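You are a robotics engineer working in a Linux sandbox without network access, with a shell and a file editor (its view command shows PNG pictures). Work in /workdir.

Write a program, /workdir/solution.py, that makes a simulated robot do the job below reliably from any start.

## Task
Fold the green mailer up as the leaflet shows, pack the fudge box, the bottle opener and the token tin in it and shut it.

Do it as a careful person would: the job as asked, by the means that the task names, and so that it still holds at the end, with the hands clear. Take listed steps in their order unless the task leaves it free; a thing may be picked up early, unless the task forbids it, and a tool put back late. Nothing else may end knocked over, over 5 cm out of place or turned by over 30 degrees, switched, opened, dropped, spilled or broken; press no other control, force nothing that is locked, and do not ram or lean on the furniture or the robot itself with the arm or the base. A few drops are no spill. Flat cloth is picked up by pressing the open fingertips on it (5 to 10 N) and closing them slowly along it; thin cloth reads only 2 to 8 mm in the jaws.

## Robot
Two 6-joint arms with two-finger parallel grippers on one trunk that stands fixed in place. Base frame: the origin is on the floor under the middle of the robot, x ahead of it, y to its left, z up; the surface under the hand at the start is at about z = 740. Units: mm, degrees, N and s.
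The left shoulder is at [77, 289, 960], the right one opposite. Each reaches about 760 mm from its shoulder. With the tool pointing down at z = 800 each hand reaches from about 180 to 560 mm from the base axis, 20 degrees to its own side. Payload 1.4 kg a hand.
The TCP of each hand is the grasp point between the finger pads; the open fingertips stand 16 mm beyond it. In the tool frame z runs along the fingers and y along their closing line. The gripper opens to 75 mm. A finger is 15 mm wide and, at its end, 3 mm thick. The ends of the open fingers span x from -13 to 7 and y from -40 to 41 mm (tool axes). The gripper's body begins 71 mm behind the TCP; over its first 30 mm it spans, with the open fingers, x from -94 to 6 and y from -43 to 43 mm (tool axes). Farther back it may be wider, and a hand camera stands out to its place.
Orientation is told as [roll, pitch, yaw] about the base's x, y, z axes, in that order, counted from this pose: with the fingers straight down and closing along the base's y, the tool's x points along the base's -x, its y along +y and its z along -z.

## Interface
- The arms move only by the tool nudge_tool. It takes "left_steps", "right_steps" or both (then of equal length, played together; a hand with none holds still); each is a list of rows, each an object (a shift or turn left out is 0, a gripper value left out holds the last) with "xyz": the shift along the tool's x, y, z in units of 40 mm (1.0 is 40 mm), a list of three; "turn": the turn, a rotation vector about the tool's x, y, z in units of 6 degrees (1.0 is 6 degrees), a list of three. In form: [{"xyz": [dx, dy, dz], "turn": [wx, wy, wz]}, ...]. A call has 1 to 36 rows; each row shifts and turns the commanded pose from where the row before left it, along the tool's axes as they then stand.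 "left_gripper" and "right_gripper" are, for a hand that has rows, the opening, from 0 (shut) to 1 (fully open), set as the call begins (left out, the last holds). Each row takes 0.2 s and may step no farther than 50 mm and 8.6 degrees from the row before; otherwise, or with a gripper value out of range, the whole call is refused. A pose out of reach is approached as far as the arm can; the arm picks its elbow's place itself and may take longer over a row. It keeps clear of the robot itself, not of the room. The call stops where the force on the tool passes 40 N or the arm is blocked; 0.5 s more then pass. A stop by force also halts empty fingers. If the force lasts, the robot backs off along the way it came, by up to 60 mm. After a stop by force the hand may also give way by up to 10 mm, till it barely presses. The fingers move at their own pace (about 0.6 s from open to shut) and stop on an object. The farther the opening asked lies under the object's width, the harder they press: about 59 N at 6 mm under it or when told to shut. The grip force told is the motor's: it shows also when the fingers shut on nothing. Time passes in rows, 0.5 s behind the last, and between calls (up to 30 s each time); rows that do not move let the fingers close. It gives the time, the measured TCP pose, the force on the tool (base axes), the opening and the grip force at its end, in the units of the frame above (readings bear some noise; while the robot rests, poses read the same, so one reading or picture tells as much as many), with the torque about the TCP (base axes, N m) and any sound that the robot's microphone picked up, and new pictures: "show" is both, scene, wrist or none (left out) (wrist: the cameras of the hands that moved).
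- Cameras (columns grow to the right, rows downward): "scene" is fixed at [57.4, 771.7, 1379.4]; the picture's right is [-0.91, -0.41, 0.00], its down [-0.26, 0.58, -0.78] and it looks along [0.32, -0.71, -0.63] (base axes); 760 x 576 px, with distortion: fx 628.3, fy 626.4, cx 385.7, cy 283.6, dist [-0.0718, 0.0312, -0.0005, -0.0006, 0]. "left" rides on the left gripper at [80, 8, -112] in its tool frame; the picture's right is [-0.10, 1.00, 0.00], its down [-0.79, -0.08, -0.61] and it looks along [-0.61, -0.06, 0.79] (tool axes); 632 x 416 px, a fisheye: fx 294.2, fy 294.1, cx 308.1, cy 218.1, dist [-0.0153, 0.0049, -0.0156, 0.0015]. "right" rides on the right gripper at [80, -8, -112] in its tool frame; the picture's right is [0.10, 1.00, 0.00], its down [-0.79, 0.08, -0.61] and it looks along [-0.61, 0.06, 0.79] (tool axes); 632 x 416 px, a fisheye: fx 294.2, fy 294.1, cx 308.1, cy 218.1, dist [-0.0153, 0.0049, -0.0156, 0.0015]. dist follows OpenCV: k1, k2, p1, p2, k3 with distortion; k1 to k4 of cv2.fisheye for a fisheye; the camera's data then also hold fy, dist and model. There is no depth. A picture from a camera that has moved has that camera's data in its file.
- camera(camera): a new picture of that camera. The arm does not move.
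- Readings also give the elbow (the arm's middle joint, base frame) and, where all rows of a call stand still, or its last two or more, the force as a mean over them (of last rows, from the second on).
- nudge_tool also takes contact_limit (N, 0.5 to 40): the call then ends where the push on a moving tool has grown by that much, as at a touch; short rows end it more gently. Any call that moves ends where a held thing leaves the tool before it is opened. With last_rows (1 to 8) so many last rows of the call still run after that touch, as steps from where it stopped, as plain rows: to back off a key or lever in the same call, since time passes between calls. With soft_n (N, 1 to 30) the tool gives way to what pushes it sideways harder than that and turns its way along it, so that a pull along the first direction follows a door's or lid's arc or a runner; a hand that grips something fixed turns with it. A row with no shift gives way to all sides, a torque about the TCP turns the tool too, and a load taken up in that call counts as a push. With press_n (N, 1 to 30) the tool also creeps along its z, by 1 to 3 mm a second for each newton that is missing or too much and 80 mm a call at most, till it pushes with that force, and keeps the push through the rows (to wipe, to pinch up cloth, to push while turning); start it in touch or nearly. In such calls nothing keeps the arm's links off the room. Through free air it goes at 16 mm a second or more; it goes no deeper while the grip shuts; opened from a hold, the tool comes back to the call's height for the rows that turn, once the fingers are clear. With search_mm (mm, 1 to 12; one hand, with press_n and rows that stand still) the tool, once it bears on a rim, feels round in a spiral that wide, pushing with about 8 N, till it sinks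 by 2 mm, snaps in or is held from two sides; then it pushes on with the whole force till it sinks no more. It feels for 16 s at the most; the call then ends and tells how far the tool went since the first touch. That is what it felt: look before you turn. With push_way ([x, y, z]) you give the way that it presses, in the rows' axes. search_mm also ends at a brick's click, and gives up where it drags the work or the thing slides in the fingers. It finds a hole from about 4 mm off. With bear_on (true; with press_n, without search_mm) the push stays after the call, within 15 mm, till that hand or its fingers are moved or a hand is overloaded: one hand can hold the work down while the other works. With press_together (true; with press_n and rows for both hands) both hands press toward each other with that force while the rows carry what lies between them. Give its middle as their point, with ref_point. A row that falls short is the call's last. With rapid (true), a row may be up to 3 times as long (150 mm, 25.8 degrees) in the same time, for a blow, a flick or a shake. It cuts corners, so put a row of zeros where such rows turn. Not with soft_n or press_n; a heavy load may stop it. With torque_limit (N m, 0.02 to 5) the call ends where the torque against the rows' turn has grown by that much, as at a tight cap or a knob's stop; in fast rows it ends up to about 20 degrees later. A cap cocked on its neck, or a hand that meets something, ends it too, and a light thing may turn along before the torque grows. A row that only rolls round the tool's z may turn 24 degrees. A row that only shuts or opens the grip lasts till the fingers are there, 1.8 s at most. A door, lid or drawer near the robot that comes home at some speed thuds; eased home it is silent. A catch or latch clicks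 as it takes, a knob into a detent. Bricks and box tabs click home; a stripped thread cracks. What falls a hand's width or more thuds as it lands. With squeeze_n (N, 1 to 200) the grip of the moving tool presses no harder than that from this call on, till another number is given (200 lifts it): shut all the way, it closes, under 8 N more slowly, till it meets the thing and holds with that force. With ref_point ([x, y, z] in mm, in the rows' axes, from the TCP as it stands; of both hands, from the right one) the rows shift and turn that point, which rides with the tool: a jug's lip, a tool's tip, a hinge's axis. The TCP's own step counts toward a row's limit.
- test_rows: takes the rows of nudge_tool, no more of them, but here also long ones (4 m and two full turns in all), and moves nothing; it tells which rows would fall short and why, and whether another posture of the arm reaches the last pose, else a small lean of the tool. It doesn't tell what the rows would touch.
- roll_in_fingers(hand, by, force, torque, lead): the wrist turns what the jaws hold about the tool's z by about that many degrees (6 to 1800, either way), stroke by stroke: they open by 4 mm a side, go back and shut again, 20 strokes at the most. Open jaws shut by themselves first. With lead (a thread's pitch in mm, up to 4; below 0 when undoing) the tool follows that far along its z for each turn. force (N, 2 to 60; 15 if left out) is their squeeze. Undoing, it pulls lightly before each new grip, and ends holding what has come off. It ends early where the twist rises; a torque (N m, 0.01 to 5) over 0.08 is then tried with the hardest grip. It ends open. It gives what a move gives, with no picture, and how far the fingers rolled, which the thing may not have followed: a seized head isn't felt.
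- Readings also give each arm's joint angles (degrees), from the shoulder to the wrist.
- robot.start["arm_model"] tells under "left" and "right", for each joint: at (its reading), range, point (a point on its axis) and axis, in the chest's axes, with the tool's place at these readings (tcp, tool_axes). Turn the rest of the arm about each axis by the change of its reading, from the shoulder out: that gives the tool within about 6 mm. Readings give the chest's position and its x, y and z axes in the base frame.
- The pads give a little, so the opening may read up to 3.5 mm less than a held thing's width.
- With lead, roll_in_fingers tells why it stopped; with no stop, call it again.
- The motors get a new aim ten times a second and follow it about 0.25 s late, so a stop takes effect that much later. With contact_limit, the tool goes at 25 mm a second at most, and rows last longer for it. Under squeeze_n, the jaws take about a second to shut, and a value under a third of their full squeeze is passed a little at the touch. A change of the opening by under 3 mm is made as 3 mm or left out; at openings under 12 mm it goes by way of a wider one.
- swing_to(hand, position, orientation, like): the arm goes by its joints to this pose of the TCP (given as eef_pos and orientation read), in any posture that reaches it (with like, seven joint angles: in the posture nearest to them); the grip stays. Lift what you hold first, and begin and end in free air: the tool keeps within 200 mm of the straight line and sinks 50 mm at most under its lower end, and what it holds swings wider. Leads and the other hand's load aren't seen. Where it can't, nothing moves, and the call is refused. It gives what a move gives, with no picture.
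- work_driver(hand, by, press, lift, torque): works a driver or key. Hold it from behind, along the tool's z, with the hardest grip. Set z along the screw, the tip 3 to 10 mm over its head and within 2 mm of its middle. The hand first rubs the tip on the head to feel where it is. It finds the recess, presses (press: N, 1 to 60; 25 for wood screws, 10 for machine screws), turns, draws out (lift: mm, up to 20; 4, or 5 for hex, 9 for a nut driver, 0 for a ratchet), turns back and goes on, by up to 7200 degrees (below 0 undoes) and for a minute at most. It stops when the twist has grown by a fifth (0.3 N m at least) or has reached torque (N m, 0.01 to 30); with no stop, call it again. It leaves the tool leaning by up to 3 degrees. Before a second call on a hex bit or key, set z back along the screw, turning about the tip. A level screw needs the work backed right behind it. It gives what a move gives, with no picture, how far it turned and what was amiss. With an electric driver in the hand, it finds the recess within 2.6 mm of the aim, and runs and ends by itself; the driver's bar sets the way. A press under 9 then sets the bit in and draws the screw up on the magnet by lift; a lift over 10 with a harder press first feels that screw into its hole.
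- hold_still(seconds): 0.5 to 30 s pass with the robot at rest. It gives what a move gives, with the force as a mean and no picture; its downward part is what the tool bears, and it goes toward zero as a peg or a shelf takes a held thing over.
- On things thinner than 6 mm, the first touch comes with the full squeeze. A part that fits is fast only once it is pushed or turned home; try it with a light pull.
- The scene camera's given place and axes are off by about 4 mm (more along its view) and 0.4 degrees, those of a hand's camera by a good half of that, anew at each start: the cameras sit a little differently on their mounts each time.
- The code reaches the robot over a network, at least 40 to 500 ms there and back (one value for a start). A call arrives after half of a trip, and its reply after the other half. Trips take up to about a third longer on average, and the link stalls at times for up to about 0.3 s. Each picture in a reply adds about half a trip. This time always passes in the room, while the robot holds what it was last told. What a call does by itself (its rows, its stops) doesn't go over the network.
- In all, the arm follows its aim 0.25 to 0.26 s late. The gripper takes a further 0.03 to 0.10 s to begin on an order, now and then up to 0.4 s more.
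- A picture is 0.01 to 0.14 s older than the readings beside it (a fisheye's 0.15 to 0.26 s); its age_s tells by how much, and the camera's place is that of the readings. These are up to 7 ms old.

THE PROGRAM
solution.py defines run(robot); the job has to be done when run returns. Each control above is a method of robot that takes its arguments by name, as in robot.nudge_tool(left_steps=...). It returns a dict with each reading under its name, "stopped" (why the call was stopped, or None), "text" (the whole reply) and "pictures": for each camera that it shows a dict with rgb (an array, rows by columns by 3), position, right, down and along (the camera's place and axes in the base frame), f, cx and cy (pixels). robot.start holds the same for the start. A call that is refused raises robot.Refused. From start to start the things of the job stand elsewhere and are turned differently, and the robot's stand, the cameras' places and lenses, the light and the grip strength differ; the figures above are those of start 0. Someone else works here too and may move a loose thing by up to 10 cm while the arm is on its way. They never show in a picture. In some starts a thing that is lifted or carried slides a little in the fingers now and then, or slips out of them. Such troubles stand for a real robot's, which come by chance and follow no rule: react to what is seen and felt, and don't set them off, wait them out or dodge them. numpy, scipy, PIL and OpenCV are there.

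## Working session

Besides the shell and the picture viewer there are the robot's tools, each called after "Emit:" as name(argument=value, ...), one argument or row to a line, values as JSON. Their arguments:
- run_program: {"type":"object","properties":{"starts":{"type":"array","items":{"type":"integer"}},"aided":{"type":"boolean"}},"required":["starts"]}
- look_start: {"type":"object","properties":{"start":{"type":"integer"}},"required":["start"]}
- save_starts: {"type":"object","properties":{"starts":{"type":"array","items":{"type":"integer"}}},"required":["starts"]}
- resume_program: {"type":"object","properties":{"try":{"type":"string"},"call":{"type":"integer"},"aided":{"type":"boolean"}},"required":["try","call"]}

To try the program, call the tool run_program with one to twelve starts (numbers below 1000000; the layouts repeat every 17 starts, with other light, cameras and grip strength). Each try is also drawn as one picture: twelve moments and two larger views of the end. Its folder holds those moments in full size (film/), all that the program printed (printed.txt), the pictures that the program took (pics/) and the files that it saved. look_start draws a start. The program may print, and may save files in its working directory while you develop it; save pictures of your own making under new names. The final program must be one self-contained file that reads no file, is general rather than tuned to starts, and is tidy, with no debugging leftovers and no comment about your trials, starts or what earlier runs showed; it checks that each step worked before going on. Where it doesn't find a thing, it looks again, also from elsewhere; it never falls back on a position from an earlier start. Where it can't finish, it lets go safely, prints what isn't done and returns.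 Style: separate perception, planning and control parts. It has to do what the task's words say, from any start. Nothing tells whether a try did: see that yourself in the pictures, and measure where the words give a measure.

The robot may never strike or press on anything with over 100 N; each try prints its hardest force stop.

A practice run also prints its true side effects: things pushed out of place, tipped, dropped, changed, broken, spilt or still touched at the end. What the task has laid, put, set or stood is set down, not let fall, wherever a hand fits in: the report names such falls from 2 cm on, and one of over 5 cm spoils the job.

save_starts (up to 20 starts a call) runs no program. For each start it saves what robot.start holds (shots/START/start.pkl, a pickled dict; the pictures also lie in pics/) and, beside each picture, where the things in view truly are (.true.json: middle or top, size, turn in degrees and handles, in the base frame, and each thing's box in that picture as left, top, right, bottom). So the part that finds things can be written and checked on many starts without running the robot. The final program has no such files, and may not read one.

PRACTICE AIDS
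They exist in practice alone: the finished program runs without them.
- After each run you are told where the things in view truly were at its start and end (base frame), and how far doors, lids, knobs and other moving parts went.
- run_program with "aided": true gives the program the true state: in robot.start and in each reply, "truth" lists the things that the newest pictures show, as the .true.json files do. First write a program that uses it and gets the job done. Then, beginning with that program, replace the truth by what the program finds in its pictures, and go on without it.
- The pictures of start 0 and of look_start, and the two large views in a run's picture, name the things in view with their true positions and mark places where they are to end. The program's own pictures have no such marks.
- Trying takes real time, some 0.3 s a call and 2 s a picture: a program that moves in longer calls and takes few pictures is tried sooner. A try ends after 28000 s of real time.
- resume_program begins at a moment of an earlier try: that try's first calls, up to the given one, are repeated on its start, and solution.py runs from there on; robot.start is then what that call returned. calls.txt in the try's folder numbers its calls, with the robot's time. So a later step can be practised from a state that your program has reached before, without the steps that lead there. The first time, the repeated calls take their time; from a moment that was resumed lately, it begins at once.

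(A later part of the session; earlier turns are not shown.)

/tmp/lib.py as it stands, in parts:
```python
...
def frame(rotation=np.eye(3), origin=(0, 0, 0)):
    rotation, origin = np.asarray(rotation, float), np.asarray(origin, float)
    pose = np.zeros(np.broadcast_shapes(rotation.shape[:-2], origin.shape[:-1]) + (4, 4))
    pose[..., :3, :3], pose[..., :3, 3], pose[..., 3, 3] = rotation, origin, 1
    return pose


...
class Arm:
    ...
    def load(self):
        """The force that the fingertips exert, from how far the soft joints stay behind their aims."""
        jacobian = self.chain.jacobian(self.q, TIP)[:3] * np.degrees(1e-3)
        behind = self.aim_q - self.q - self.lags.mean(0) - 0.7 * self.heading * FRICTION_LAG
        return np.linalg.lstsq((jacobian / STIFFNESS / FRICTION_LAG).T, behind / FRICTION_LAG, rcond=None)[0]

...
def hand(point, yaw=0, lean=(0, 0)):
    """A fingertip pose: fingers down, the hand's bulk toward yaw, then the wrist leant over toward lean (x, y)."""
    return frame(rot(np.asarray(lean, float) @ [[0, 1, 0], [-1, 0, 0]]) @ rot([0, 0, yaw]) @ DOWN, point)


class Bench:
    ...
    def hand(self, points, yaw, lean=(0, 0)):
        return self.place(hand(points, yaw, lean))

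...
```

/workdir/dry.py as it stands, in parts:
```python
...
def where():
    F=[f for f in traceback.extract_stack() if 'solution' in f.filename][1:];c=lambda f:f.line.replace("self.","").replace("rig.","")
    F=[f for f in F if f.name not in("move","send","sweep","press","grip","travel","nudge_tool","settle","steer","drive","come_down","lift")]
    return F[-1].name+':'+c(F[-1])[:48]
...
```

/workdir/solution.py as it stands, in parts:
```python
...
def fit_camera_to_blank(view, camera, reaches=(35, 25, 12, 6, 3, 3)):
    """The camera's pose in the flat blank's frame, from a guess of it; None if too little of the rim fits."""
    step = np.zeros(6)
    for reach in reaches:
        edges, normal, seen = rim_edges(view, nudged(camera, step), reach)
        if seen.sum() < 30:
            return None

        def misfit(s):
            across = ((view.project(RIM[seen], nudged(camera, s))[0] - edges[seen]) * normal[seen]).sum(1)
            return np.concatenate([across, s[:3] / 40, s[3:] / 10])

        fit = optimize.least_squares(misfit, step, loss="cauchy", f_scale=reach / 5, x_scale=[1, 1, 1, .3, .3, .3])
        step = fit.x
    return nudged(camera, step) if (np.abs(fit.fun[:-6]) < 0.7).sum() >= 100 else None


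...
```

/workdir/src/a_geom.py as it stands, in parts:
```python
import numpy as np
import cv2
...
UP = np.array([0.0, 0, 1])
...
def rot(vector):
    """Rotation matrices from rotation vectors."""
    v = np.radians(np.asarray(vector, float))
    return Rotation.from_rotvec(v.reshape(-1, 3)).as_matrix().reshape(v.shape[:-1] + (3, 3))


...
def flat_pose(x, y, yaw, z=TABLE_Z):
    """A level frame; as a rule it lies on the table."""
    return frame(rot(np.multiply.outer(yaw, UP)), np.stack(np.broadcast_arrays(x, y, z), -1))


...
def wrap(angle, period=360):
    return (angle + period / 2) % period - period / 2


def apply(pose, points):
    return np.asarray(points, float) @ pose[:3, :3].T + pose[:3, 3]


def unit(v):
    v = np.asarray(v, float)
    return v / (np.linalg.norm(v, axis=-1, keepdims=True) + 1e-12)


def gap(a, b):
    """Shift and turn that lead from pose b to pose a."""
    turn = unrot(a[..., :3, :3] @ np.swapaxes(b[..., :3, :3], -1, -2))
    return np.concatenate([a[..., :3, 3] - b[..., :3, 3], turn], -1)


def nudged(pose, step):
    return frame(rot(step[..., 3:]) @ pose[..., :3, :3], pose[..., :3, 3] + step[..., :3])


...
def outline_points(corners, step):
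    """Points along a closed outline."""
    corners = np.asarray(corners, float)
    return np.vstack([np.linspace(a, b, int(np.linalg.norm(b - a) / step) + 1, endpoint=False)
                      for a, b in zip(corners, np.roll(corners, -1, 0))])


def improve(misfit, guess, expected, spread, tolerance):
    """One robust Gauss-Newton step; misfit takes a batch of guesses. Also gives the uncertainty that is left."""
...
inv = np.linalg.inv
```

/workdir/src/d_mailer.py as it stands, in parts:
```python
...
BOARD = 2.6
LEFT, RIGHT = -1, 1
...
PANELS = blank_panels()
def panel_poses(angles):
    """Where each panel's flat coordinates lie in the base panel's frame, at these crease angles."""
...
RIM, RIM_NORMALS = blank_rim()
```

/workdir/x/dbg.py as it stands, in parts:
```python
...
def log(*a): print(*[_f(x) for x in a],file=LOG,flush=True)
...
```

View /workdir/pics/a.png

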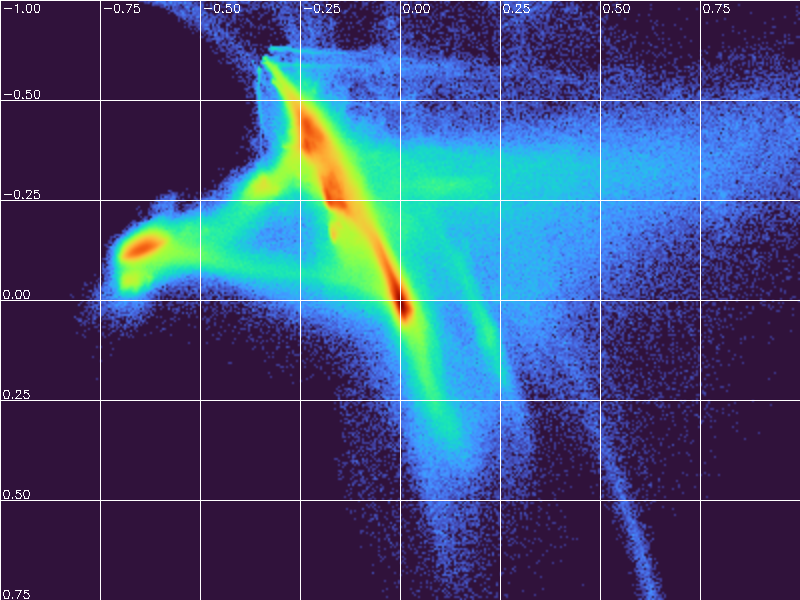

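```bash
cd /workdir; cat > src/c_cam.py <<'E'


# ======================================================================
# Perception: cameras and colours
# ======================================================================

UNSEEN, WOOD, GREEN, CREAM, BROWN, RED, GREY = range(7)
# colour, then log(red / green) and log(green / blue) beyond those of the table
PALETTE = np.array([[WOOD, 0, 0], [WOOD, .06, .18], [WOOD, .12, .36], [WOOD, -.04, -.11], [GREEN, -.6, -.12],
                    [CREAM, -.17, -.15], [BROWN, .23, .08], [BROWN, .16, -.08], [RED, .6, -.3], [RED, .25, -.35],
                    [GREY, -.13, -.28], [GREY, -.25, -.42], [GREY, -.35, -.3]])
FINGER = np.array([[8, -1, 17], [-14, -1, 17], [8, 4, 17], [8, 23, -44], [8, -1, -71], [8, 23, -71], [-90, -1, -53], [-90, 23, -53]])
PALM = np.array([[x, y, -69] for x in (-96, 8) for y in (-62, 62)])
FINGER_CORNERS = np.array([[6.5, -39, 15], [6.5, 39, 15]])


class View:
    """A picture from a hand's camera; pose is the camera's frame (right, down, along)."""

    def __init__(self, picture):
        self.rgb = np.asarray(picture["rgb"], np.float32)
        self.focal = np.array([picture["f"], picture.get("fy", picture["f"])])
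        self.centre = np.array([picture["cx"], picture["cy"]])
        self.dist = np.array(picture.get("dist", np.zeros(4)), float)
        axes = Rotation.from_matrix(np.array([picture[k] for k in ("right", "down", "along")]).T).as_matrix()
        self.pose = frame(axes, picture["position"])
        self.colours = self.greenness = None

    def project(self, points, pose=None):
        """The pixels of points, and which of them are in the picture."""
        pose = self.pose if pose is None else pose
        x, y, z = np.moveaxis((np.asarray(points, float) - pose[..., None, :3, 3]) @ pose[..., :3, :3], -1, 0)
        k, r = self.dist, np.hypot(x, y) + 1e-9
        angle = np.arctan2(r, z)
        a = np.minimum(angle, 1.3) ** 2
        scale = angle * (1 + a * (k[0] + a * (k[1] + a * (k[2] + a * k[3])))) / r
        uv = np.stack([x * scale, y * scale], -1) * self.focal + self.centre
        return uv, (angle < 1.05) & np.all((uv > 2) & (uv < np.array(self.rgb.shape[1::-1]) - 3), -1)

    def colours_at(self, points):
        uv, seen = self.project(points)
        return sample(self.colours, uv, cv2.INTER_NEAREST) * seen

    def name_colours(self, wood, mount, opening):
        """Give each pixel its colour's name, except on the hand itself. Returns the table's tint, judged here if None."""
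        logs = np.log(cv2.GaussianBlur(self.rgb, (0, 0), 1) + 3)
        tint = logs[..., :2] - logs[..., 1:]
        clear = np.uint8(logs.max(-1) > 2.9)
        for part in (PALM, FINGER + [0, opening / 2, 0], (FINGER + [0, opening / 2, 0]) * [1, -1, 1]):
            points = np.linspace(part[:, None], part, 6).reshape(-1, 3)
            hull = cv2.convexHull(np.int32(self.project(points, mount)[0]))
            cv2.polylines(cv2.fillConvexPoly(clear, hull, 0), [hull], True, 0, 5)
        clear[np.cumsum(clear[::-1] == 0, 0)[::-1] * (np.arange(len(clear)) > 340)[:, None] > 0] = 0
        if wood is None:
            wood = np.median(tint[(tint > [0.2, 0.45]).all(-1) & (logs[..., 1] > 3.5) & (clear > 0)], 0)
        tint -= wood
        nearest = (tint @ np.float32(PALETTE[:, 1:].T) - np.float32((PALETTE[:, 1:] ** 2).sum(1) / 2)).argmax(-1)
        self.colours, self.greenness = np.uint8(PALETTE[:, 0])[nearest] * clear, -tint[..., 0]
        return wood


def sample(image, uv, how=cv2.INTER_LINEAR):
    uv = np.float32(uv)
    return cv2.remap(image, uv[..., 0], uv[..., 1], how).reshape(uv.shape[:-1] + image.shape[2:])


def finger_tips(view, mount):
    """Pixels of the two open fingertips, near where the camera's nominal mount puts them; None if unclear."""
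    found = []
    for side in (-1, 1):
        tip, inside = view.project([FINGER_CORNERS[(side + 1) // 2], [-6, side * 39, -14]], mount)[0]
        corner = np.round(tip).astype(int) - 30
        patch = cv2.GaussianBlur(view.rgb[corner[1]:corner[1] + 90, corner[0]:corner[0] + 60], (0, 0), 0.6)
        u, v = np.round(inside).astype(int) - corner
        finger = np.median(patch[v - 3:v + 4, u - 3:u + 4].reshape(-1, 3), 0)
        around = patch[12:18, 18:42].reshape(-1, 3)
        contrast = np.median(around, 0) - finger
        share = (patch - finger) @ contrast / (contrast @ contrast + 1e-6)
        if np.linalg.norm(contrast) < 20 or share[12:18, 18:42].std() > 0.15:
            return None
        labels = ndimage.label(ndimage.binary_opening(share < 0.5, np.ones((2, 2))))[0]
        rows, cols = np.nonzero((labels == labels[v, u]) & (labels > 0))
        if not len(rows):
            return None
        near = rows < rows.min() + 4
        seen = corner + [cols[near].mean(), rows[near].mean() - 2]
        if np.linalg.norm(seen - tip) > 14:
            return None
        found.append(seen)
    return np.array(found)
E
./mk -16 turn_sideways turn_sideways nodry; cat > tl.py <<'E'
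import sys,pickle,glob,time;sys.path.insert(0,'/tmp')
from lib import *
np.set_printoptions(precision=1,suppress=True,linewidth=170)
COL=np.array([[0,0,0],[60,130,200],[60,160,40],[180,255,255],[255,0,255],[0,0,255],[160,160,160]],np.uint8)
def survey(d):
    S=pickle.load(open(d+'/views.pkl','rb'));T={};V=[];wood={}
    for s in S:
        for t in s['truth'] or []: T[t['name']]=t
    st=pickle.load(open('shots/0/start.pkl','rb'))
    for s in S[1:]:
        v=View(s['pic']);v.pose=s['pose'];v.arm=s['arm'];wood[v.arm]=v.name_colours(wood.get(v.arm),Arm(v.arm,st).mount,75);V.append(v)
    return V,T
E
cat > t3.py <<'E'
from tl import *
rows=[]
for d in sorted(glob.glob('runs/040_*'))[:3]:
    t=time.time();V,T=survey(d);print(time.time()-t)
    rows.append(np.hstack([cv2.resize(np.uint8(COL[V[i].colours]*.6+V[i].rgb[...,::-1]*.4),None,fx=.62,fy=.62,interpolation=cv2.INTER_AREA) for i in(0,3,4,5)]))
cv2.imwrite('pics/a.png',np.vstack(rows))
E
python3 t3.py
```

```text
0.375108003616333
0.3524899482727051
0.33324599266052246
```

View /workdir/pics/a.png

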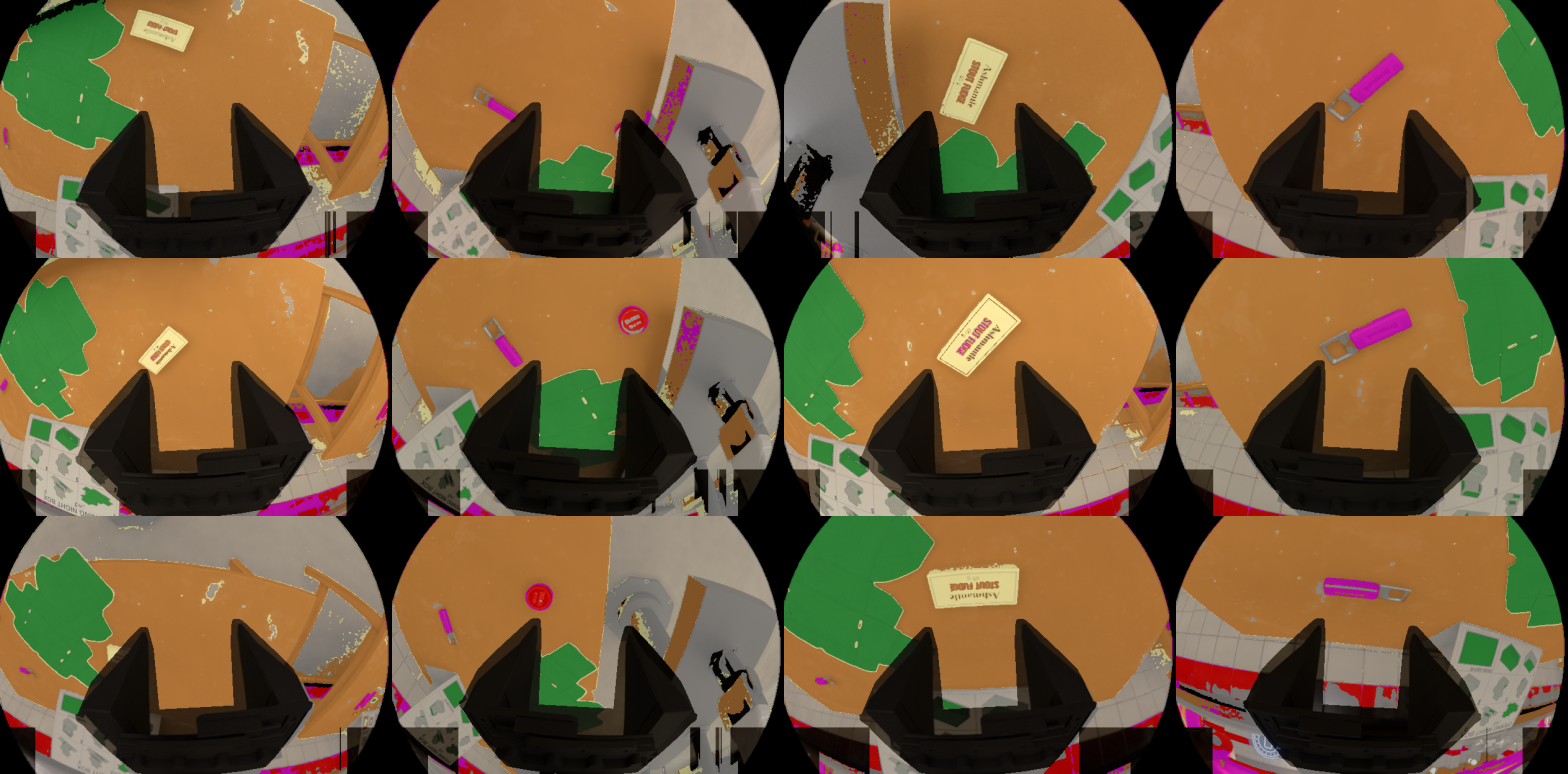

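```bash
cd /workdir; grep -l slid runs/0*/log.txt | head; for r in $(grep -l "turn_sideways" runs/0*/log.txt | tail -1); do echo $r; grep -E "slid|located|^\[|==" $r | head -24 | cut -c1-230; done; for r in 024 028 029 031 033 034 035 038 041 047; do echo $r; grep located runs/$r*/log.txt | sed 's/outer/o/g;s/inner/i/g;s/front/f/g;s/back/b/g;s/ flap//;s/lid wing/w/g' | cut -c1-250|tail -4; done
```

```text
runs/020_start16/log.txt
runs/022_start16/log.txt
runs/024_start16/log.txt
runs/026_start16/log.txt
runs/027_start16/log.txt
runs/033_start16/log.txt
runs/020_start16/log.txt
== turn_sideways 81.3
[-135.0, 90.0] [135.0, -60.0]
96.3 located L top=0.5 M=[422.0, 16.0, 742.0, -48.0, 0] R top=0.6 front=0.3
[-60.0, 225.0] [75.0, -75.0]
111.6 located M=[411.0, 16.0, 742.0, -19.0, 0] R top=0.5
[-60.0, 225.0] [0.0, -75.0]
123.6 located M=[415.0, 2.0, 742.0, -9.0, 0] R top=0.4 tuck flap=0.3
[-60.0, 225.0] [0.0, -75.0]
134.8 located M=[418.0, -1.0, 742.0, -7.0, 0] R lid wing=0.3 tuck flap=0.3
[-60.0, 240.0] [0.0, -75.0]
146.2 located M=[418.0, -1.0, 742.0, -5.0, 0] R lid wing=0.3
== fold_front 146.2
173.9 located L outer=-0.4 L top=0.4 M=[415.0, -2.0, 742.0, -6.0, 0] R front ear=0.3 R lid wing=0.3 front=11.2
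200.9 located L front ear=-8.7 L outer=-0.4 L top=0.4 M=[415.0, -2.0, 742.0, -6.0, 0] R front ear=-8.7 front=85.0
== fold_back 200.9
223.4 located L front ear=-8.7 L lid wing=0.5 L outer=-0.4 L top=0.4 M=[415.0, 0.0, 742.0, -6.0, 0] R front ear=-8.7 R lid wing=0.3 front=84.9
241.7 slid [3.0, 78.2, 75.7] lag [-3.0, 10.0, -8.7] load [-0.1, -0.8, 0.6] w 0.0 L front ear=-8.7 L lid wing=0.5 L outer=-0.4 L top=0.4 M=[415.0, 1.0, 741.0, -6.0, 0] R front ear=-8.7 front=84.9
256.0 located L front ear=-8.7 L lid wing=0.5 L outer=-0.4 L top=0.3 M=[416.0, 2.0, 742.0, -6.0, 0] R front ear=-8.7 R lid wing=0.3 front=84.9
== turn_square 256.0
275.5 located L front ear=-8.7 L top=0.3 M=[406.0, 4.0, 742.0, -58.0, 0] R front ear=-9.8 R top=0.5 front=74.3
== end 275.5
024
182.6 located M=[418.0, 0.0, 742.0, -6.0, 0] f=19.5
214.0 located M=[418.0, 2.0, 742.0, -6.0, 0] f=19.5 tuck=21.1
247.4 located M=[408.0, -3.0, 790.0, -8.0, 13] b=80.6 f=19.5 lid=7.5
274.0 located M=[414.0, -95.0, 741.0, -6.0, 0] b=82.6 f=13.1 lid=7.9 tuck=22.6
028
273.2 located M=[427.0, -5.0, 741.0, -8.0, 0] b=76.6 f=52.9 lid=12.3 tuck=21.5
290.0 located M=[427.0, -5.0, 741.0, -8.0, 0] b=76.6 f=51.1 lid=12.3 tuck=21.5
029
274.2 located L o=-1.4 M=[421.0, 7.0, 741.0, -8.0, 0] b=80.8 f=82.2 lid=12.8 tuck=22.5
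290.6 located M=[394.0, 3.0, 741.0, -89.0, 0] b=79.8 f=82.2 lid=12.8 tuck=22.5
031
331.1 located M=[395.0, 3.0, 741.0, -89.0, 0] R b ear=81.4 R f ear=83.1 f=73.7 lid=11.2 tuck=21.5
371.6 located L b ear=79.1 L f ear=83.9 M=[396.0, 4.0, 741.0, -89.0, 0] R b ear=81.3 R f ear=83.0 f=73.4 lid=11.1
397.8 located L b ear=79.0 L f ear=83.7 M=[394.0, 4.0, 741.0, -89.0, 0] R b ear=81.3 R f ear=82.9 R i=8.8
444.8 located L b ear=78.9 L f ear=83.7 M=[395.0, 6.0, 741.0, -89.0, 0] R b ear=81.4 R f ear=83.1 R i=44.3 R o=58.9 R top=24.3 f=67.5 lid=11.2
033
247.6 located L b ear=-38.2 M=[420.0, 4.0, 741.0, -6.0, 0] R b ear=-38.2 b=91.4 f=21.0 lid=-9.8 tuck=18.2
276.7 located L b ear=-38.2 L f ear=-35.7 L o=-1.3 M=[420.0, 7.0, 741.0, -9.0, 0] R b ear=-38.2 R f ear=-35.7 b=90.1 f=92.2 lid=-9.8 tuck=18.2
293.1 located L b ear=-38.1 L f ear=-35.7 M=[395.0, 0.0, 741.0, -90.0, 0] R f ear=-35.7 b=88.7 f=86.1 lid=-9.8 tuck=18.2
034
334.2 located L f ear=-35.6 M=[396.0, 0.0, 741.0, -90.0, 0] R b ear=79.3 R f ear=81.8 b=83.5 f=83.4 lid=-10.0
375.5 located L b ear=80.3 L f ear=81.8 M=[397.0, 1.0, 741.0, -90.0, 0] R b ear=79.2 R f ear=81.8 f=83.5 lid=-10.0
408.3 located L b ear=80.2 L f ear=81.7 M=[396.0, 2.0, 742.0, -89.0, 0] R b ear=79.1 R f ear=81.7 R i=6.0
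450.2 located L b ear=80.1 L f ear=81.6 M=[396.0, 2.0, 741.0, -89.0, 0] R b ear=89.5 R f ear=89.5 R i=103.9 R o=89.7 R top=75.3 f=83.3 lid=-10.0
035
466.8 located L f ear=81.6 M=[396.0, 1.0, 741.0, -90.0, 0] R b ear=89.5 R f ear=89.5 R i=85.8 R o=89.6 R top=93.6 lid=-10.0
499.3 located L f ear=81.6 L top=1.3 M=[395.0, 3.0, 742.0, -90.0, 0] R b ear=89.5 R f ear=89.5 R i=85.8 R o=89.6 R top=93.5 lid=-10.1
038
532.0 located L top=91.3 M=[397.0, -4.0, 741.0, -91.0, 0] R b ear=89.5 R f ear=89.5 R i=86.0 R o=89.6 R top=93.4 b=89.2 f=89.3 lid=-10.3
548.6 located M=[215.0, -16.0, 113.0, -86.0, 102]
574.4 located M=[215.0, -16.0, 113.0, -86.0, 102]
595.1 located M=[215.0, -16.0, 113.0, -86.0, 102]
041
755.8 located L w=-11.3 L top=95.0 M=[413.0, -3.0, 742.0, -85.0, 0] R f ear=89.5 R i=84.6 R w=-11.3 R o=89.6 R top=94.9 b=91.2 f=89.5 lid=53.5 tuck=20.3
784.6 located L i=85.6 L w=85.3 L o=89.6 L top=93.7 M=[420.0, -10.0, 741.0, -87.0, 0] R f ear=89.5 R i=84.6 R w=84.0 R o=89.6 R top=94.7 lid=32.4 tuck=3.9
047
797.3 located L i=85.6 L w=87.9 L o=89.6 L top=93.7 M=[419.0, -10.0, 741.0, -88.0, 0] R i=84.6 R w=87.9 R o=89.6 R top=94.7 b=89.9 f=89.5 lid=47.1 tuck=10.1
825.5 located L i=85.7 L w=88.0 L o=89.6 L top=93.7 M=[426.0, -7.0, 741.0, -88.0, 0] R i=84.6 R w=88.0 R o=89.6 R top=94.7 b=90.2 f=89.5 lid=47.3 tuck=53.8
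852.8 located L i=85.8 L w=89.0 L o=89.6 L top=93.6 M=[427.0, -7.0, 741.0, -89.0, 0] R f ear=89.5 R i=84.7 R w=89.0 R o=89.6 R top=94.6 b=91.1 f=89.3 lid=91.2 tuck=88.4
873.7 located L i=85.8 L w=89.0 L o=89.6 L top=93.5 M=[427.0, -7.0, 741.0, -89.0, 0] R f ear=89.5 R i=84.8 R w=89.0 R o=89.6 R top=94.5 b=91.1 f=89.3 lid=91.2 tuck=88.4
```

```bash
cd /workdir; python3 - <<'E'
s=open('src/c_cam.py').read()
s=s.replace("PALM = np.array([[x, y, -69] for x in (-96, 8) for y in (-62, 62)])","PALM = np.array([[x, y, z] for x in (-96, 8) for y in (-62, 62) for z in (-69, -112)])")
s=s.replace("        clear[np.cumsum(clear[::-1] == 0, 0)[::-1] * (np.arange(len(clear)) > 340)[:, None] > 0] = 0\n","")
open('src/c_cam.py','w').write(s)
E
cat > src/d_things.py <<'E'


# ======================================================================
# The things to pack
# ======================================================================

class Item:
    """A flat thing; x runs along it. slot is its place in the box, tilt how it is leant going in."""
    height = 17

    def __init__(self, name, size, parts, grip_width, grip_at, slot, tilt):
        self.name, (self.length, self.width), self.parts = name, size, parts
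        self.grip_width, self.grip_at, self.slot, self.tilt = grip_width, grip_at, slot, tilt
        self.round = self.length == self.width
        self.radius = self.length / 2 + (0 if self.round else 5)
        self.turns = np.arange(0, 360, 20 if self.round else 180)
        self.pose = None

    @property
    def side(self):
        return LEFT if self.pose[1, 3] > 60 else RIGHT

    def footprint(self):
        return apply(self.pose, np.pad(outline_points(np.vstack([part.outlines[0] for part in self.parts]), 12), ((0, 0), (0, 1))))[:, :2]

    def grips(self, pitches):
        """Fingertip poses in the item's frame, leant toward the hand's bulk by these angles."""
        return np.array([frame(rot([0, 0, turn]), (self.grip_at, 0, 0))
                         @ hand([-3, 0, 5.5 + np.sin(np.radians(pitch)) * (13 if pitch > 0 else -7)], 0, (pitch, 0))
                         for turn in self.turns for pitch in pitches])


Part = namedtuple("Part", "colours weight outlines bottom top")


def things_to_pack():
    def oblong(first, last, width):
        return [[(first, -width / 2), (last, -width / 2), (last, width / 2), (first, width / 2)]]

    disc = [26.5 * rot(np.outer(np.arange(0, 360, 15), UP))[:, :2, 0]]
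    return [Item("fudge box", (100, 48), [Part([CREAM], 1, oblong(-50, 50, 48), 5, 17)], 48, 0, (-28, 23), 15),
            Item("bottle opener", (114, 34), [Part([BROWN], 0.7, oblong(-57, 21, 24), 2, 15),
                                              Part([GREY, CREAM], 0.35, oblong(21, 57, 34), 7, 10)], 26, -6, (-20, -22), 0),
            Item("token tin", (53, 53), [Part([RED, BROWN], 1, disc, 0, 17)], 53, 0, (53, 21), 16)]
E
cat > src/e_see.py <<'E'


# ======================================================================
# Perception: the table, the things on it and the mailer
# ======================================================================

def best_match(view, parts, plane, reach, cell, yaws):
    """Search a plane near its origin for a flat shape. Returns a score (1 at best) and the shape's pose."""
    height, band = parts[0].top, int(7 / cell) + 1
    half = int((max(np.linalg.norm(o, axis=1).max() for part in parts for o in part.outlines) + 25) / cell) + band
    nx, ny = np.int32(np.broadcast_to(reach, 2) / cell) + half
    y, x = np.mgrid[-ny:ny + 1, -nx:nx + 1] * cell
    colours = view.colours_at(apply(plane, np.dstack([x, y, np.full(x.shape, height)])))
    own = [np.float32(np.where(colours == UNSEEN, 0.3, np.isin(colours, part.colours))) for part in parts]
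    foreign = np.maximum(own[0], 0.6 * np.float32(~np.isin(colours, [UNSEEN, WOOD, GREEN])))
    eye = apply(inv(plane), view.pose[:3, 3]) if np.max(reach) < 60 else 1e6 * UP
    best = -1, plane
    for yaw in yaws:
        masks = np.zeros((len(parts), 2 * half + 1, 2 * half + 1), np.uint8)
        for mask, part in zip(masks, parts):
            for outline in part.outlines:
                corners = np.asarray(outline) @ rot(yaw * UP)[:2, :2].T - eye[:2]
                corners = np.vstack([eye[:2] + corners * (eye[2] - height) / (eye[2] - z) for z in (part.bottom, part.top)])
                cv2.fillConvexPoly(mask, cv2.convexHull(np.int32((corners / cell + half) * 8)), 1, shift=3)
        whole = masks.max(0)
        ring = cv2.dilate(whole, cv2.getStructuringElement(cv2.MORPH_ELLIPSE, (2 * band + 1,) * 2)) - whole
        score = sum(weight * cv2.matchTemplate(image, np.float32(mask / mask.sum()), cv2.TM_CCORR)
                    for weight, image, mask in zip([part.weight for part in parts] + [-1], own + [foreign], [*masks, ring]))
        if score.max() > best[0]:
            row, column = np.unravel_index(score.argmax(), score.shape)
            best = score.max(), plane @ flat_pose((column + half - nx) * cell, (row + half - ny) * cell, yaw, 0)
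    return best


def find_item(view, item, plane, reach):
    """The score and the pose of an item that lies on this plane, within reach of its origin."""
    if np.max(reach) > 15:
        yaws = [0] if item.round else np.arange(0, 360 if len(item.parts) > 1 else 180, 12)
        plane = best_match(view, item.parts, plane, reach, 4 if np.max(reach) > 60 else 2, yaws)[1]
    return best_match(view, item.parts, plane, 12, 1, [0] if item.round else np.arange(-10, 11, 2))


class Table:
    """The open part of the table top: from its near edge to the leaflet's foot, and from its right to its left edge."""

    def __init__(self, views):
        xs, ys = np.arange(60, 1000, 8), np.arange(-720, 721, 8)
        colours = np.array([view.colours_at(flat_pose(xs[:, None], ys, 0)[..., :3, 3]) for view in views])
        votes = np.sign((colours == WOOD).sum(0) - (colours == GREY).sum(0))
        ahead = votes.cumsum(0)
        self.near = np.median(xs[ahead[xs < 500].argmin(0)][np.abs(ys) < 450]) + 4
        self.far = np.percentile(xs[xs > 500][ahead[xs > 500].argmax(0)][np.abs(ys) < 180], 25)
        across = votes[(xs > self.near + 30) & (xs < 520)].cumsum(1)
        self.right, self.left = np.median(ys[across.argmin(1)]), np.median(ys[across.argmax(1)])

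    def room(self, points):
        """How far points lie inside the open part."""
        x, y = np.moveaxis(points[..., :2], -1, 0)
        return np.minimum.reduce([x - self.near, self.far - x, y - self.right, self.left - y])


def rim_edges(view, camera, reach):
    """Where green gives way to the table near each rim point of the flat blank; camera is in the blank's frame."""
    uv, seen = view.project(RIM, camera)
    tangent = unit(view.project(RIM + np.cross(RIM_NORMALS, UP), camera)[0] - uv)
    normal = tangent[:, ::-1] * [1, -1]
    normal *= np.sign(((view.project(RIM + RIM_NORMALS, camera)[0] - uv) * normal).sum(1))[:, None]
    steps = np.arange(-reach - 4, reach + 4.1, 0.5)
    across = uv[:, None] + steps[:, None] * normal[:, None]
    green = sample(cv2.GaussianBlur(view.rgb[..., 1] - view.rgb[..., 0], (0, 0), 0.7), across)
    colours = sample(view.colours, across, cv2.INTER_NEAREST)
    drop = green[:, 6:-10] - green[:, 10:-6]
    i, k = np.arange(len(RIM)), np.clip(drop.argmax(1), 1, drop.shape[1] - 2)
    a, b, c = drop[i, k - 1], drop[i, k], drop[i, k + 1]
    offset = steps[k + 8] + 0.5 * np.clip(0.5 * (a - c) / (a - 2 * b + c - 1e-6), -1, 1)
    return uv + offset[:, None] * normal, normal, seen & (colours[i, k + 2] == GREEN) & (colours[i, k + 15] == WOOD)


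def fit_camera_to_blank(view, camera):
    """The camera's pose in the flat blank's frame, from a guess of it; None if too little of the rim fits."""
    step = np.zeros(6)
    for reach in (30, 20, 12, 6, 3, 3):
        edges, normal, seen = rim_edges(view, nudged(camera, step), reach)
        if seen.sum() < 30:
            return None

        def misfit(steps):
            return 3 * ((view.project(RIM[seen], nudged(camera, steps))[0] - edges[seen]) * normal[seen]).sum(-1)

        for tolerance in (reach, reach / 2, reach / 2):
            step = improve(misfit, step, 0, np.repeat([30.0, 6], 3), tolerance)[0]
    uv, inside = view.project(RIM + 6 * RIM_NORMALS, nudged(camera, step))
    visible = inside & np.isin(sample(view.colours, uv[None], cv2.INTER_NEAREST)[0], [WOOD, GREEN])
    return nudged(camera, step) if (np.abs(misfit(step)) < 2.5).sum() > max(80, 0.65 * visible.sum()) else None


def sight_blank(view, guess=None):
    """The camera's pose in the flat blank's frame, or None. The blank is searched for if it is not at the guess."""
    camera = None if guess is None else fit_camera_to_blank(view, inv(guess) @ view.pose)
    if camera is None:
        card = [Part([GREEN], 1, [panel[3] for panel in PANELS.values()], 0, BOARD)]
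        guess = best_match(view, card, flat_pose(420, 0, 0), (260, 340), 8, np.arange(0, 360, 6))[1]
        camera = fit_camera_to_blank(view, inv(guess) @ view.pose)
    return camera if camera is not None and (view.pose @ inv(camera))[2, 2] > 0.98 else None


CREASES = list(PANELS)[1:]
EDGES = [outline_points(panel[3], 5) for panel in PANELS.values()]
EDGE_PANEL = np.concatenate([[number] * len(points) for number, points in enumerate(EDGES)])
EDGE_POINTS = np.pad(np.vstack(EDGES), ((0, 0), (0, 1)))


def mailer_poses(states):
    """The poses of all panels; a state is x, y, yaw and the crease angles."""
    states = np.moveaxis(states, -1, 0)
    box = flat_pose(*states[:3])
    return np.stack([box @ pose for pose in panel_poses(dict(zip(CREASES, states[3:]))).values()], -3)


class Silhouette:
    """Where green borders on the table in one view."""

    def __init__(self, view):
        self.view = view
        green = np.uint8(view.colours == GREEN)
        rows, columns = (index[::2] for index in np.nonzero(green > cv2.erode(green, np.ones((3, 3), np.uint8))))
        smooth = cv2.GaussianBlur(view.greenness, (0, 0), 0.7)
        slope = np.stack([cv2.Sobel(smooth, -1, *order)[rows, columns] / 8 for order in ((1, 0), (0, 1))], -1)
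        outward = np.clip((smooth[rows, columns] - 0.27) / (np.linalg.norm(slope, axis=1) + 1e-6), -2, 2)
        normals = -unit(slope)
        rim = np.column_stack([columns, rows]) + outward[:, None] * normals
        if len(rim):
            beside = sample(view.colours, rim + np.multiply.outer([-2, 3.5, 6], normals), cv2.INTER_NEAREST)
            clean = (beside.T == [GREEN, WOOD, WOOD]).all(1)
            rim, normals = rim[clean], normals[clean]
        self.rim, self.normals = rim, normals

    def pairs(self, poses):
        """Edge points of the model (panel, point) that should move to a rim pixel, along a direction; and how far."""
        view = self.view
        eye = (inv(poses) @ view.pose[:, 3])[EDGE_PANEL, :3]
        points = EDGE_POINTS + np.outer(eye[:, 2] > 0, BOARD * UP)
        uv, seen = view.project(place_points(poses, EDGE_PANEL, points))
        covered = np.zeros(view.colours.shape, np.uint8)
        for number in range(len(EDGES)):
            cv2.fillPoly(covered, [np.int32(uv[EDGE_PANEL == number] * 4)], 1, shift=2)
        bare = np.nonzero(sample(covered, self.rim[None] + 2 * self.normals, cv2.INTER_NEAREST)[0] == 0)[0]
        on_table = sample(view.colours, uv[None], cv2.INTER_NEAREST)[0] == WOOD
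        astray = np.nonzero(on_table & seen & (np.abs(unit(eye - points)[:, 2]) > 0.12))[0]
        model = np.concatenate([astray, spatial.cKDTree(uv).query(self.rim[bare] + 0.7 * self.normals[bare])[1]])
        rim = np.concatenate([spatial.cKDTree(self.rim).query(uv[astray])[1], bare])
        offset = self.rim[rim] - uv[model]
        way = np.where(np.linalg.norm(offset, axis=1, keepdims=True) > 6, unit(offset), self.normals[rim])
        return EDGE_PANEL[model], points[model], self.rim[rim], way, np.abs((offset * way).sum(1))


def place_points(poses, panels, points):
    return (poses[..., panels, :3, :3] @ points[..., None])[..., 0] + poses[..., panels, :3, 3]


def fit_mailer(silhouettes, state, spread):
    """Fit the folded mailer to silhouettes, from a guess of its state. Returns the misfit, the state and its uncertainty."""
    expected = state
    for tolerance in (12, 12, 8, 8, 5, 3, 2, 1, 1, 0.7, 0.7):
        pairs = [silhouette.pairs(mailer_poses(state)) for silhouette in silhouettes]

        def misfit(states):
            poses = mailer_poses(states)
            return np.concatenate([((s.view.project(place_points(poses, panels, points))[0] - rim) * way).sum(-1)
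                                   for s, (panels, points, rim, way, _) in zip(silhouettes, pairs)], -1) / 2

        state, doubt = improve(misfit, state, expected, spread, tolerance)
    misses = np.concatenate([pair[-1] for pair in pairs])
    return np.clip(misses / 4 - 0.25, 0, 1).sum() / sum(len(s.rim) for s in silhouettes), state, doubt
E
sed -i 's/^import numpy as np$/from collections import namedtuple\n\nimport numpy as np/' src/a_geom.py; head -8 src/a_geom.py
./mk -16 turn_sideways turn_sideways nodry; cat > t3.py <<'E'
from tl import *
for d in sorted(glob.glob('runs/040_*')):
    V,T=survey(d);t=T['green mailer'];M=flat_pose(*t['centre'][:2],t['yaw']);t0=time.time();o=[]
    for v in V:
        c=sight_blank(v)
        if c is None: o.append('-');continue
        e=gap(v.pose@inv(c),M);o.append(f'{np.linalg.norm(e[:3]):.0f}/{np.linalg.norm(e[3:]):.0f}');v.pose=M@c;v.ok=1
    print(d,*o,round(time.time()-t0,1));W=[v for v in V if hasattr(v,'ok')]
    print('  table',Table(W).__dict__.values())
    for it in things_to_pack():
        t=T[it.name];P=flat_pose(*t['centre'][:2],t['yaw']);o=[];t0=time.time()
        for v in V:
            s,p=find_item(v,it,flat_pose(450,0,0),(350,600));e=gap(p,P)
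            o.append(f"{'' if hasattr(v,'ok') else '~'}{s:.2f}:{np.linalg.norm(e[:2]):.0f}/{0 if it.round else wrap(e[5],180 if it.name[0]=='f' else 360):.0f}")
        print('  ',it.name[:5],*o,round(time.time()-t0,1))
E
python3 t3.py
```

```text
from collections import namedtuple

import numpy as np
import cv2
from scipy import ndimage, optimize, spatial
from scipy.spatial.transform import Rotation

# ======================================================================
runs/040_start17 - 45/5 - - - - - 2.0
  table dict_values([np.float64(64.0), np.float64(564.0), np.float64(-608.0), np.float64(0.0)])
   fudge ~0.88:8/3 0.14:221/83 ~0.75:4/3 ~0.15:629/13 ~0.83:4/3 ~0.15:635/-17 ~0.14:339/-3 0.6
   bottl ~0.25:697/-136 0.27:8/-4 ~0.23:683/-158 ~0.56:27/2 ~0.22:729/16 ~0.66:10/2 ~0.37:37/176 1.0
   token ~0.09:345/0 0.82:2/0 ~0.13:559/0 ~0.31:317/0 ~0.13:519/0 ~0.37:287/0 ~0.84:27/0 0.1
runs/040_start21 16/2 24/4 - - 13/1 16/4 - 1.3
  table dict_values([np.float64(64.0), np.float64(628.0), np.float64(-656.0), np.float64(672.0)])
   fudge 0.74:0/0 0.13:317/-4 ~0.65:9/4 ~0.15:583/-44 0.76:2/0 0.15:614/86 ~0.15:643/72 0.5
   bottl 0.24:622/-163 0.58:2/-1 ~0.25:631/-155 ~0.70:16/1 0.22:610/-165 0.74:2/-1 ~0.76:17/3 1.0
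   token 0.09:232/0 0.85:1/0 ~0.14:647/0 ~0.64:17/0 0.14:664/0 0.41:247/0 ~0.77:8/0 0.1
runs/040_start24 37/4 11/2 - - - - 7/2 1.2
  table dict_values([np.float64(288.0), np.float64(764.0), np.float64(-656.0), np.float64(672.0)])
   fudge 0.25:40/77 0.71:7/-5 ~0.33:23/-3 ~0.15:497/3 ~0.82:7/-3 ~0.11:501/25 0.11:213/55 0.5
   bottl 0.55:8/2 0.21:50/-72 ~0.27:595/-96 ~0.59:35/-2 ~0.42:83/2 ~0.59:19/-2 0.24:234/-14 1.0
   token 0.42:279/0 0.94:1/0 ~0.14:628/0 ~0.95:10/0 ~0.37:246/0 ~0.25:266/0 0.87:1/0 0.1
runs/040_start26 18/2 21/3 - 21/3 - 13/3 16/3 1.2
  table dict_values([np.float64(288.0), np.float64(772.0), np.float64(-704.0), np.float64(656.0)])
   fudge 0.27:9/-28 0.80:4/0 ~0.83:15/2 0.14:592/-20 ~0.79:3/0 0.10:368/-70 0.41:30/4 0.5
   bottl 0.24:681/7 0.65:3/-3 ~0.18:410/59 0.72:3/-3 ~0.20:958/-151 0.77:4/1 0.53:3/-3 1.0
   token 0.14:626/0 0.92:0/0 ~0.14:611/0 0.93:1/0 ~0.35:969/0 0.41:119/0 0.84:0/0 0.1
runs/040_start29 16/2 13/1 - - 12/2 9/2 - 1.2
  table dict_values([np.float64(64.0), np.float64(620.0), np.float64(-656.0), np.float64(672.0)])
   fudge 0.70:3/-1 0.10:223/-83 ~0.63:11/-3 ~0.15:562/-35 0.81:4/-1 0.14:508/-39 ~0.15:589/-39 0.5
   bottl 0.23:623/168 0.70:2/-2 ~0.27:558/-180 ~0.45:8/0 0.25:596/92 0.71:3/-2 ~0.35:6/2 1.0
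   token 0.14:869/0 0.92:1/0 ~0.14:626/0 ~0.92:7/0 0.14:600/0 0.81:1/0 ~0.87:5/0 0.1
runs/040_start30 19/3 26/3 11/3 - 25/3 - 6/3 1.2
  table dict_values([np.float64(152.0), np.float64(676.0), np.float64(-504.0), np.float64(720.0)])
   fudge 0.78:0/1 0.15:286/-49 0.61:1/-1 ~0.15:763/-5 0.82:1/-1 ~0.15:616/33 0.10:221/3 0.5
   bottl 0.26:690/-12 0.70:2/0 0.20:456/-86 ~0.61:19/-2 0.27:469/-60 ~0.72:7/0 0.25:511/124 1.0
   token 0.91:1/0 0.92:2/0 0.14:313/0 ~0.46:545/0 0.13:630/0 ~0.39:351/0 0.86:1/0 0.1
```

```bash
cd /workdir; cat > t3.py <<'E'
from tl import *
ims=[]
for d,idx in(('17',(0,4,2)),('24',(4,))):
    V,T=survey('runs/040_start'+d);t=T['green mailer'];M=flat_pose(*t['centre'][:2],t['yaw'])
    for i in idx:
        v=V[i];card=[Part([GREEN],1,[p[3] for p in PANELS.values()],0,BOARD)]
        s,g=best_match(v,card,flat_pose(420,0,0),(260,340),8,np.arange(0,360,6));print(d,i,s,gap(g,M))
        im=np.uint8(np.clip(v.rgb[...,::-1]*1.5,0,255)).copy()
        for p in v.project(apply(g,RIM))[0]: cv2.circle(im,np.int32(p),1,(0,0,255),-1)
        cam=inv(g)@v.pose;step=np.zeros(6)
        for reach in (30,20,12,6,3,3):
            edges,normal,seen=rim_edges(v,nudged(cam,step),reach)
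            f=lambda steps:3*((v.project(RIM[seen],nudged(cam,steps))[0]-edges[seen])*normal[seen]).sum(-1)
            for tol in(reach,reach/2,reach/2): step=improve(f,step,0,np.repeat([30.,6],3),tol)[0]
            print('  ',seen.sum(),(abs(f(step))<2.5).sum(),step)
        uv,ins=v.project(RIM+6*RIM_NORMALS,nudged(cam,step));print((ins&np.isin(sample(v.colours,uv[None],0)[0],[WOOD,GREEN])).sum())
        for p in v.project(RIM,nudged(cam,step))[0]: cv2.circle(im,np.int32(p),1,(255,255,0),-1)
        ims.append(im)
cv2.imwrite('pics/a.png',np.vstack([np.hstack(ims[:2]),np.hstack(ims[2:])]))
E
python3 t3.py
```

```text
17 0 0.5720767 [ -14.   -1.    0.   -0.   -0. -119.]
   163 9 [-35.1 -57.2 -69.4  10.8  -9.3   0.5]
   160 23 [-35.2 -55.9 -58.9  10.   -8.3   1. ]
   153 28 [-36.4 -54.5 -52.5   9.2  -7.9   1.6]
   129 36 [-40.  -56.1 -49.9   9.2  -7.8   1.8]
   110 39 [-40.8 -55.2 -47.7   8.9  -7.7   2. ]
   108 43 [-41.6 -54.7 -45.8   8.6  -7.6   2.2]
188
17 4 0.19595486 [-118.  103.    0.   -0.   -0. -149.]
   51 7 [-208.3 -106.9  248.9  -12.9   -4.9   -0.6]
   86 18 [-283.4  -63.   298.   -21.1   -9.5   -1.2]
   81 34 [-286.4  -42.2  187.9  -19.6  -15.5   -2.6]
   78 49 [-250.1  -85.9  203.3  -18.   -13.7    1.6]
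   72 46 [-229.9 -109.3  223.7  -17.9  -12.5    4.2]
   74 53 [-219.  -112.8  216.1  -17.2  -12.2    4.6]
264
17 2 0.31642333 [ -14.   -1.    0.   -0.   -0. -119.]
   57 13 [ -78.  -120.6  -74.9   11.7  -15.1   11.6]
   57 15 [ -72.6 -108.9  -46.9   10.6  -11.6   10.4]
   57 28 [-78.5 -72.4 -36.7   6.2 -10.9   8.3]
   55 35 [-69.9 -42.8 -26.8   2.8  -8.9   6.5]
   51 34 [-55.2 -10.2 -21.3  -0.8  -6.6   4.3]
   51 34 [-55.9  -0.5 -24.9  -2.1  -6.8   3.7]
115
24 4 0.3580408 [ -59.   56.    0.   -0.   -0. -126.]
   82 19 [-54.    7.4 -81.9  12.2 -11.1  -7.3]
   113 21 [-58.5  -7.7 -52.2   9.8  -8.2  -5.2]
   113 19 [-59.9 -12.  -44.8   9.2  -7.6  -4.4]
   93 22 [-61.  -14.  -44.6   9.5  -7.5  -4.3]
   80 26 [-63.  -14.1 -48.4   9.9  -7.8  -4.5]
   77 26 [-64.3 -14.7 -48.1  10.2  -7.7  -4.8]
137
```

View /workdir/pics/a.png

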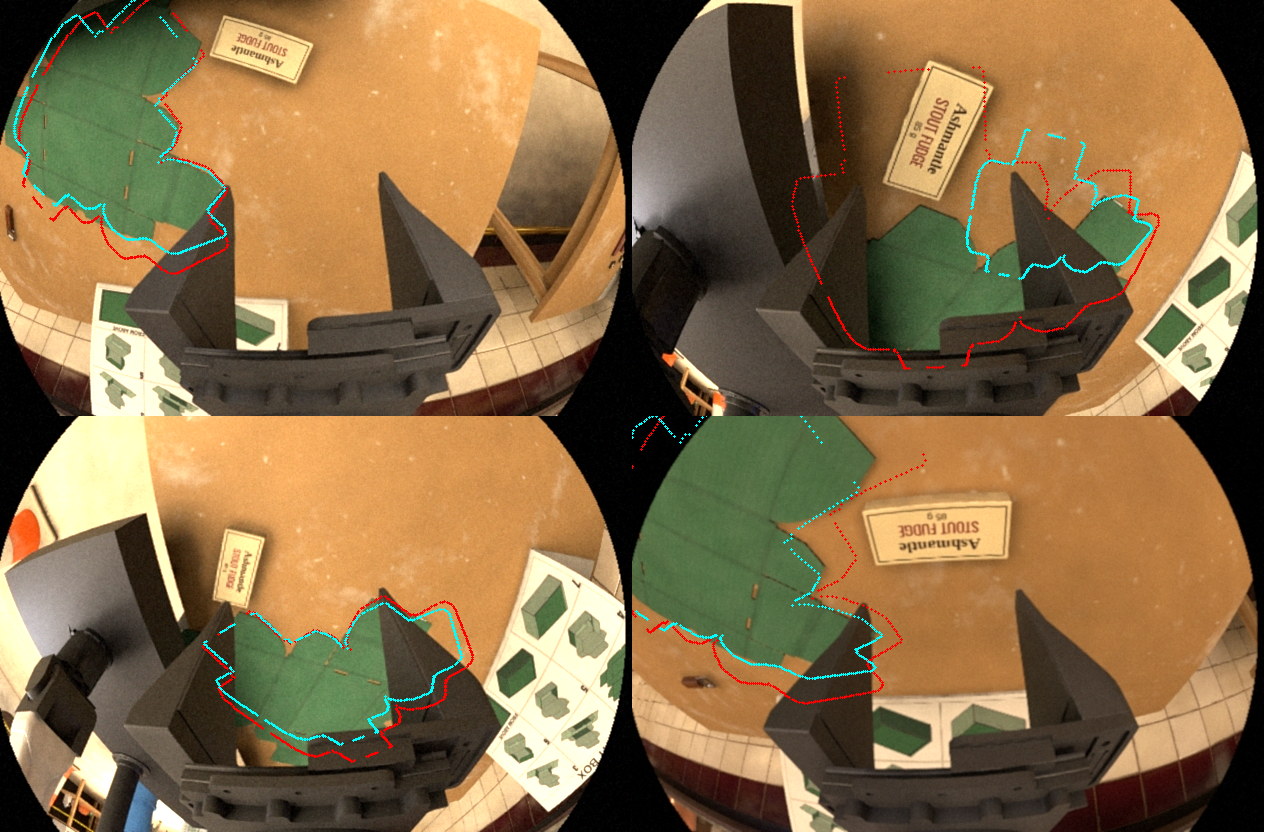

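```bash
cd /workdir; python3 - <<'E'
s=open('src/e_see.py').read()
a=s.index('def sight_blank');b=s.index('CREASES =')
s=s[:a]+'''def sight_blank(view, expected=None):
    """The camera's pose in the flat blank's frame, or None. The blank is searched for if it is not where expected."""
    card = [Part([GREEN], 1, [panel[3] for panel in PANELS.values()], 0, BOARD)]

    def guesses():
        if expected is not None:
            yield expected
            yield best_match(view, card, expected, 100, 6, np.arange(-12, 13, 4))[1]
        matches = [best_match(view, card, flat_pose(420, 0, 0), (260, 340), 8, yaw + np.arange(0, 30, 6)) for yaw in range(0, 360, 30)]
        yield from (pose for _, pose in sorted(matches, key=lambda match: -match[0])[:6])

    for guess in guesses():
        camera = fit_camera_to_blank(view, inv(guess) @ view.pose)
        if camera is not None and (view.pose @ inv(camera))[2, 2] > 0.98:
            return camera
    return None


'''+s[b:]
open('src/e_see.py','w').write(s)
E
./mk -16 turn_sideways turn_sideways nodry; cat > t3.py <<'E'
from tl import *
ims=[]
for d in sorted(glob.glob('runs/040_*')):
    V,T=survey(d);t=T['green mailer'];M=flat_pose(*t['centre'][:2],t['yaw']);t0=time.time();o=[]
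    for v in V:
        c=sight_blank(v);c2=sight_blank(v,M)
        if c2 is None: o.append('-');continue
        e=gap(v.pose@inv(c2),M);o.append(f"{'!' if c is None else '' if abs(gap(c,c2)).max()<2 else '??'}{np.linalg.norm(e[:3]):.0f}/{np.linalg.norm(e[3:]):.0f}");v.pose=M@c2;v.ok=1
    print(d,*o,round(time.time()-t0,1));W=[v for v in V if hasattr(v,'ok')]
    tb=Table(W);print('  table',np.array(list(tb.__dict__.values())))
    xs,ys=np.arange(1000,60,-4),np.arange(720,-721,-4);P=flat_pose(xs[:,None],ys,0)[...,:3,3]
    acc=0;n=0
    for v in W:
        m=(v.colours_at(P)>0)[...,None];acc=acc+sample(v.rgb,v.project(P)[0])*m;n=n+m
    im=np.uint8(np.clip(acc/np.maximum(n,1)*1.3,0,255))[...,::-1].copy()
    cv2.rectangle(im,(int((720-tb.left)/4),int((1000-tb.far)/4)),(int((720-tb.right)/4),int((1000-tb.near)/4)),(0,0,255),1);ims.append(im)
cv2.imwrite('pics/a.png',cv2.resize(np.vstack([np.hstack(ims[:3]),np.hstack(ims[3:])]),None,fx=1.4,fy=1.4))
E
python3 t3.py
```

```text
runs/040_start17 21/3 45/5 - - !15/3 33/5 - 3.2
  table [  64.  652. -608.  696.]
runs/040_start21 16/2 24/4 - - 13/1 16/4 - 2.4
  table [  64.  628. -656.  672.]
runs/040_start24 37/4 11/2 - - 22/3 - 7/2 2.7
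  table [ 288.  764. -656.  672.]
runs/040_start26 18/2 21/3 - 21/3 13/2 13/3 16/3 2.7
  table [ 288.  772. -704.  656.]
runs/040_start29 16/2 13/1 - - 12/2 9/2 - 3.5
  table [  64.  620. -656.  672.]
runs/040_start30 19/3 26/3 11/3 - 25/3 - 6/3 3.6
  table [ 152.  676. -504.  720.]
```

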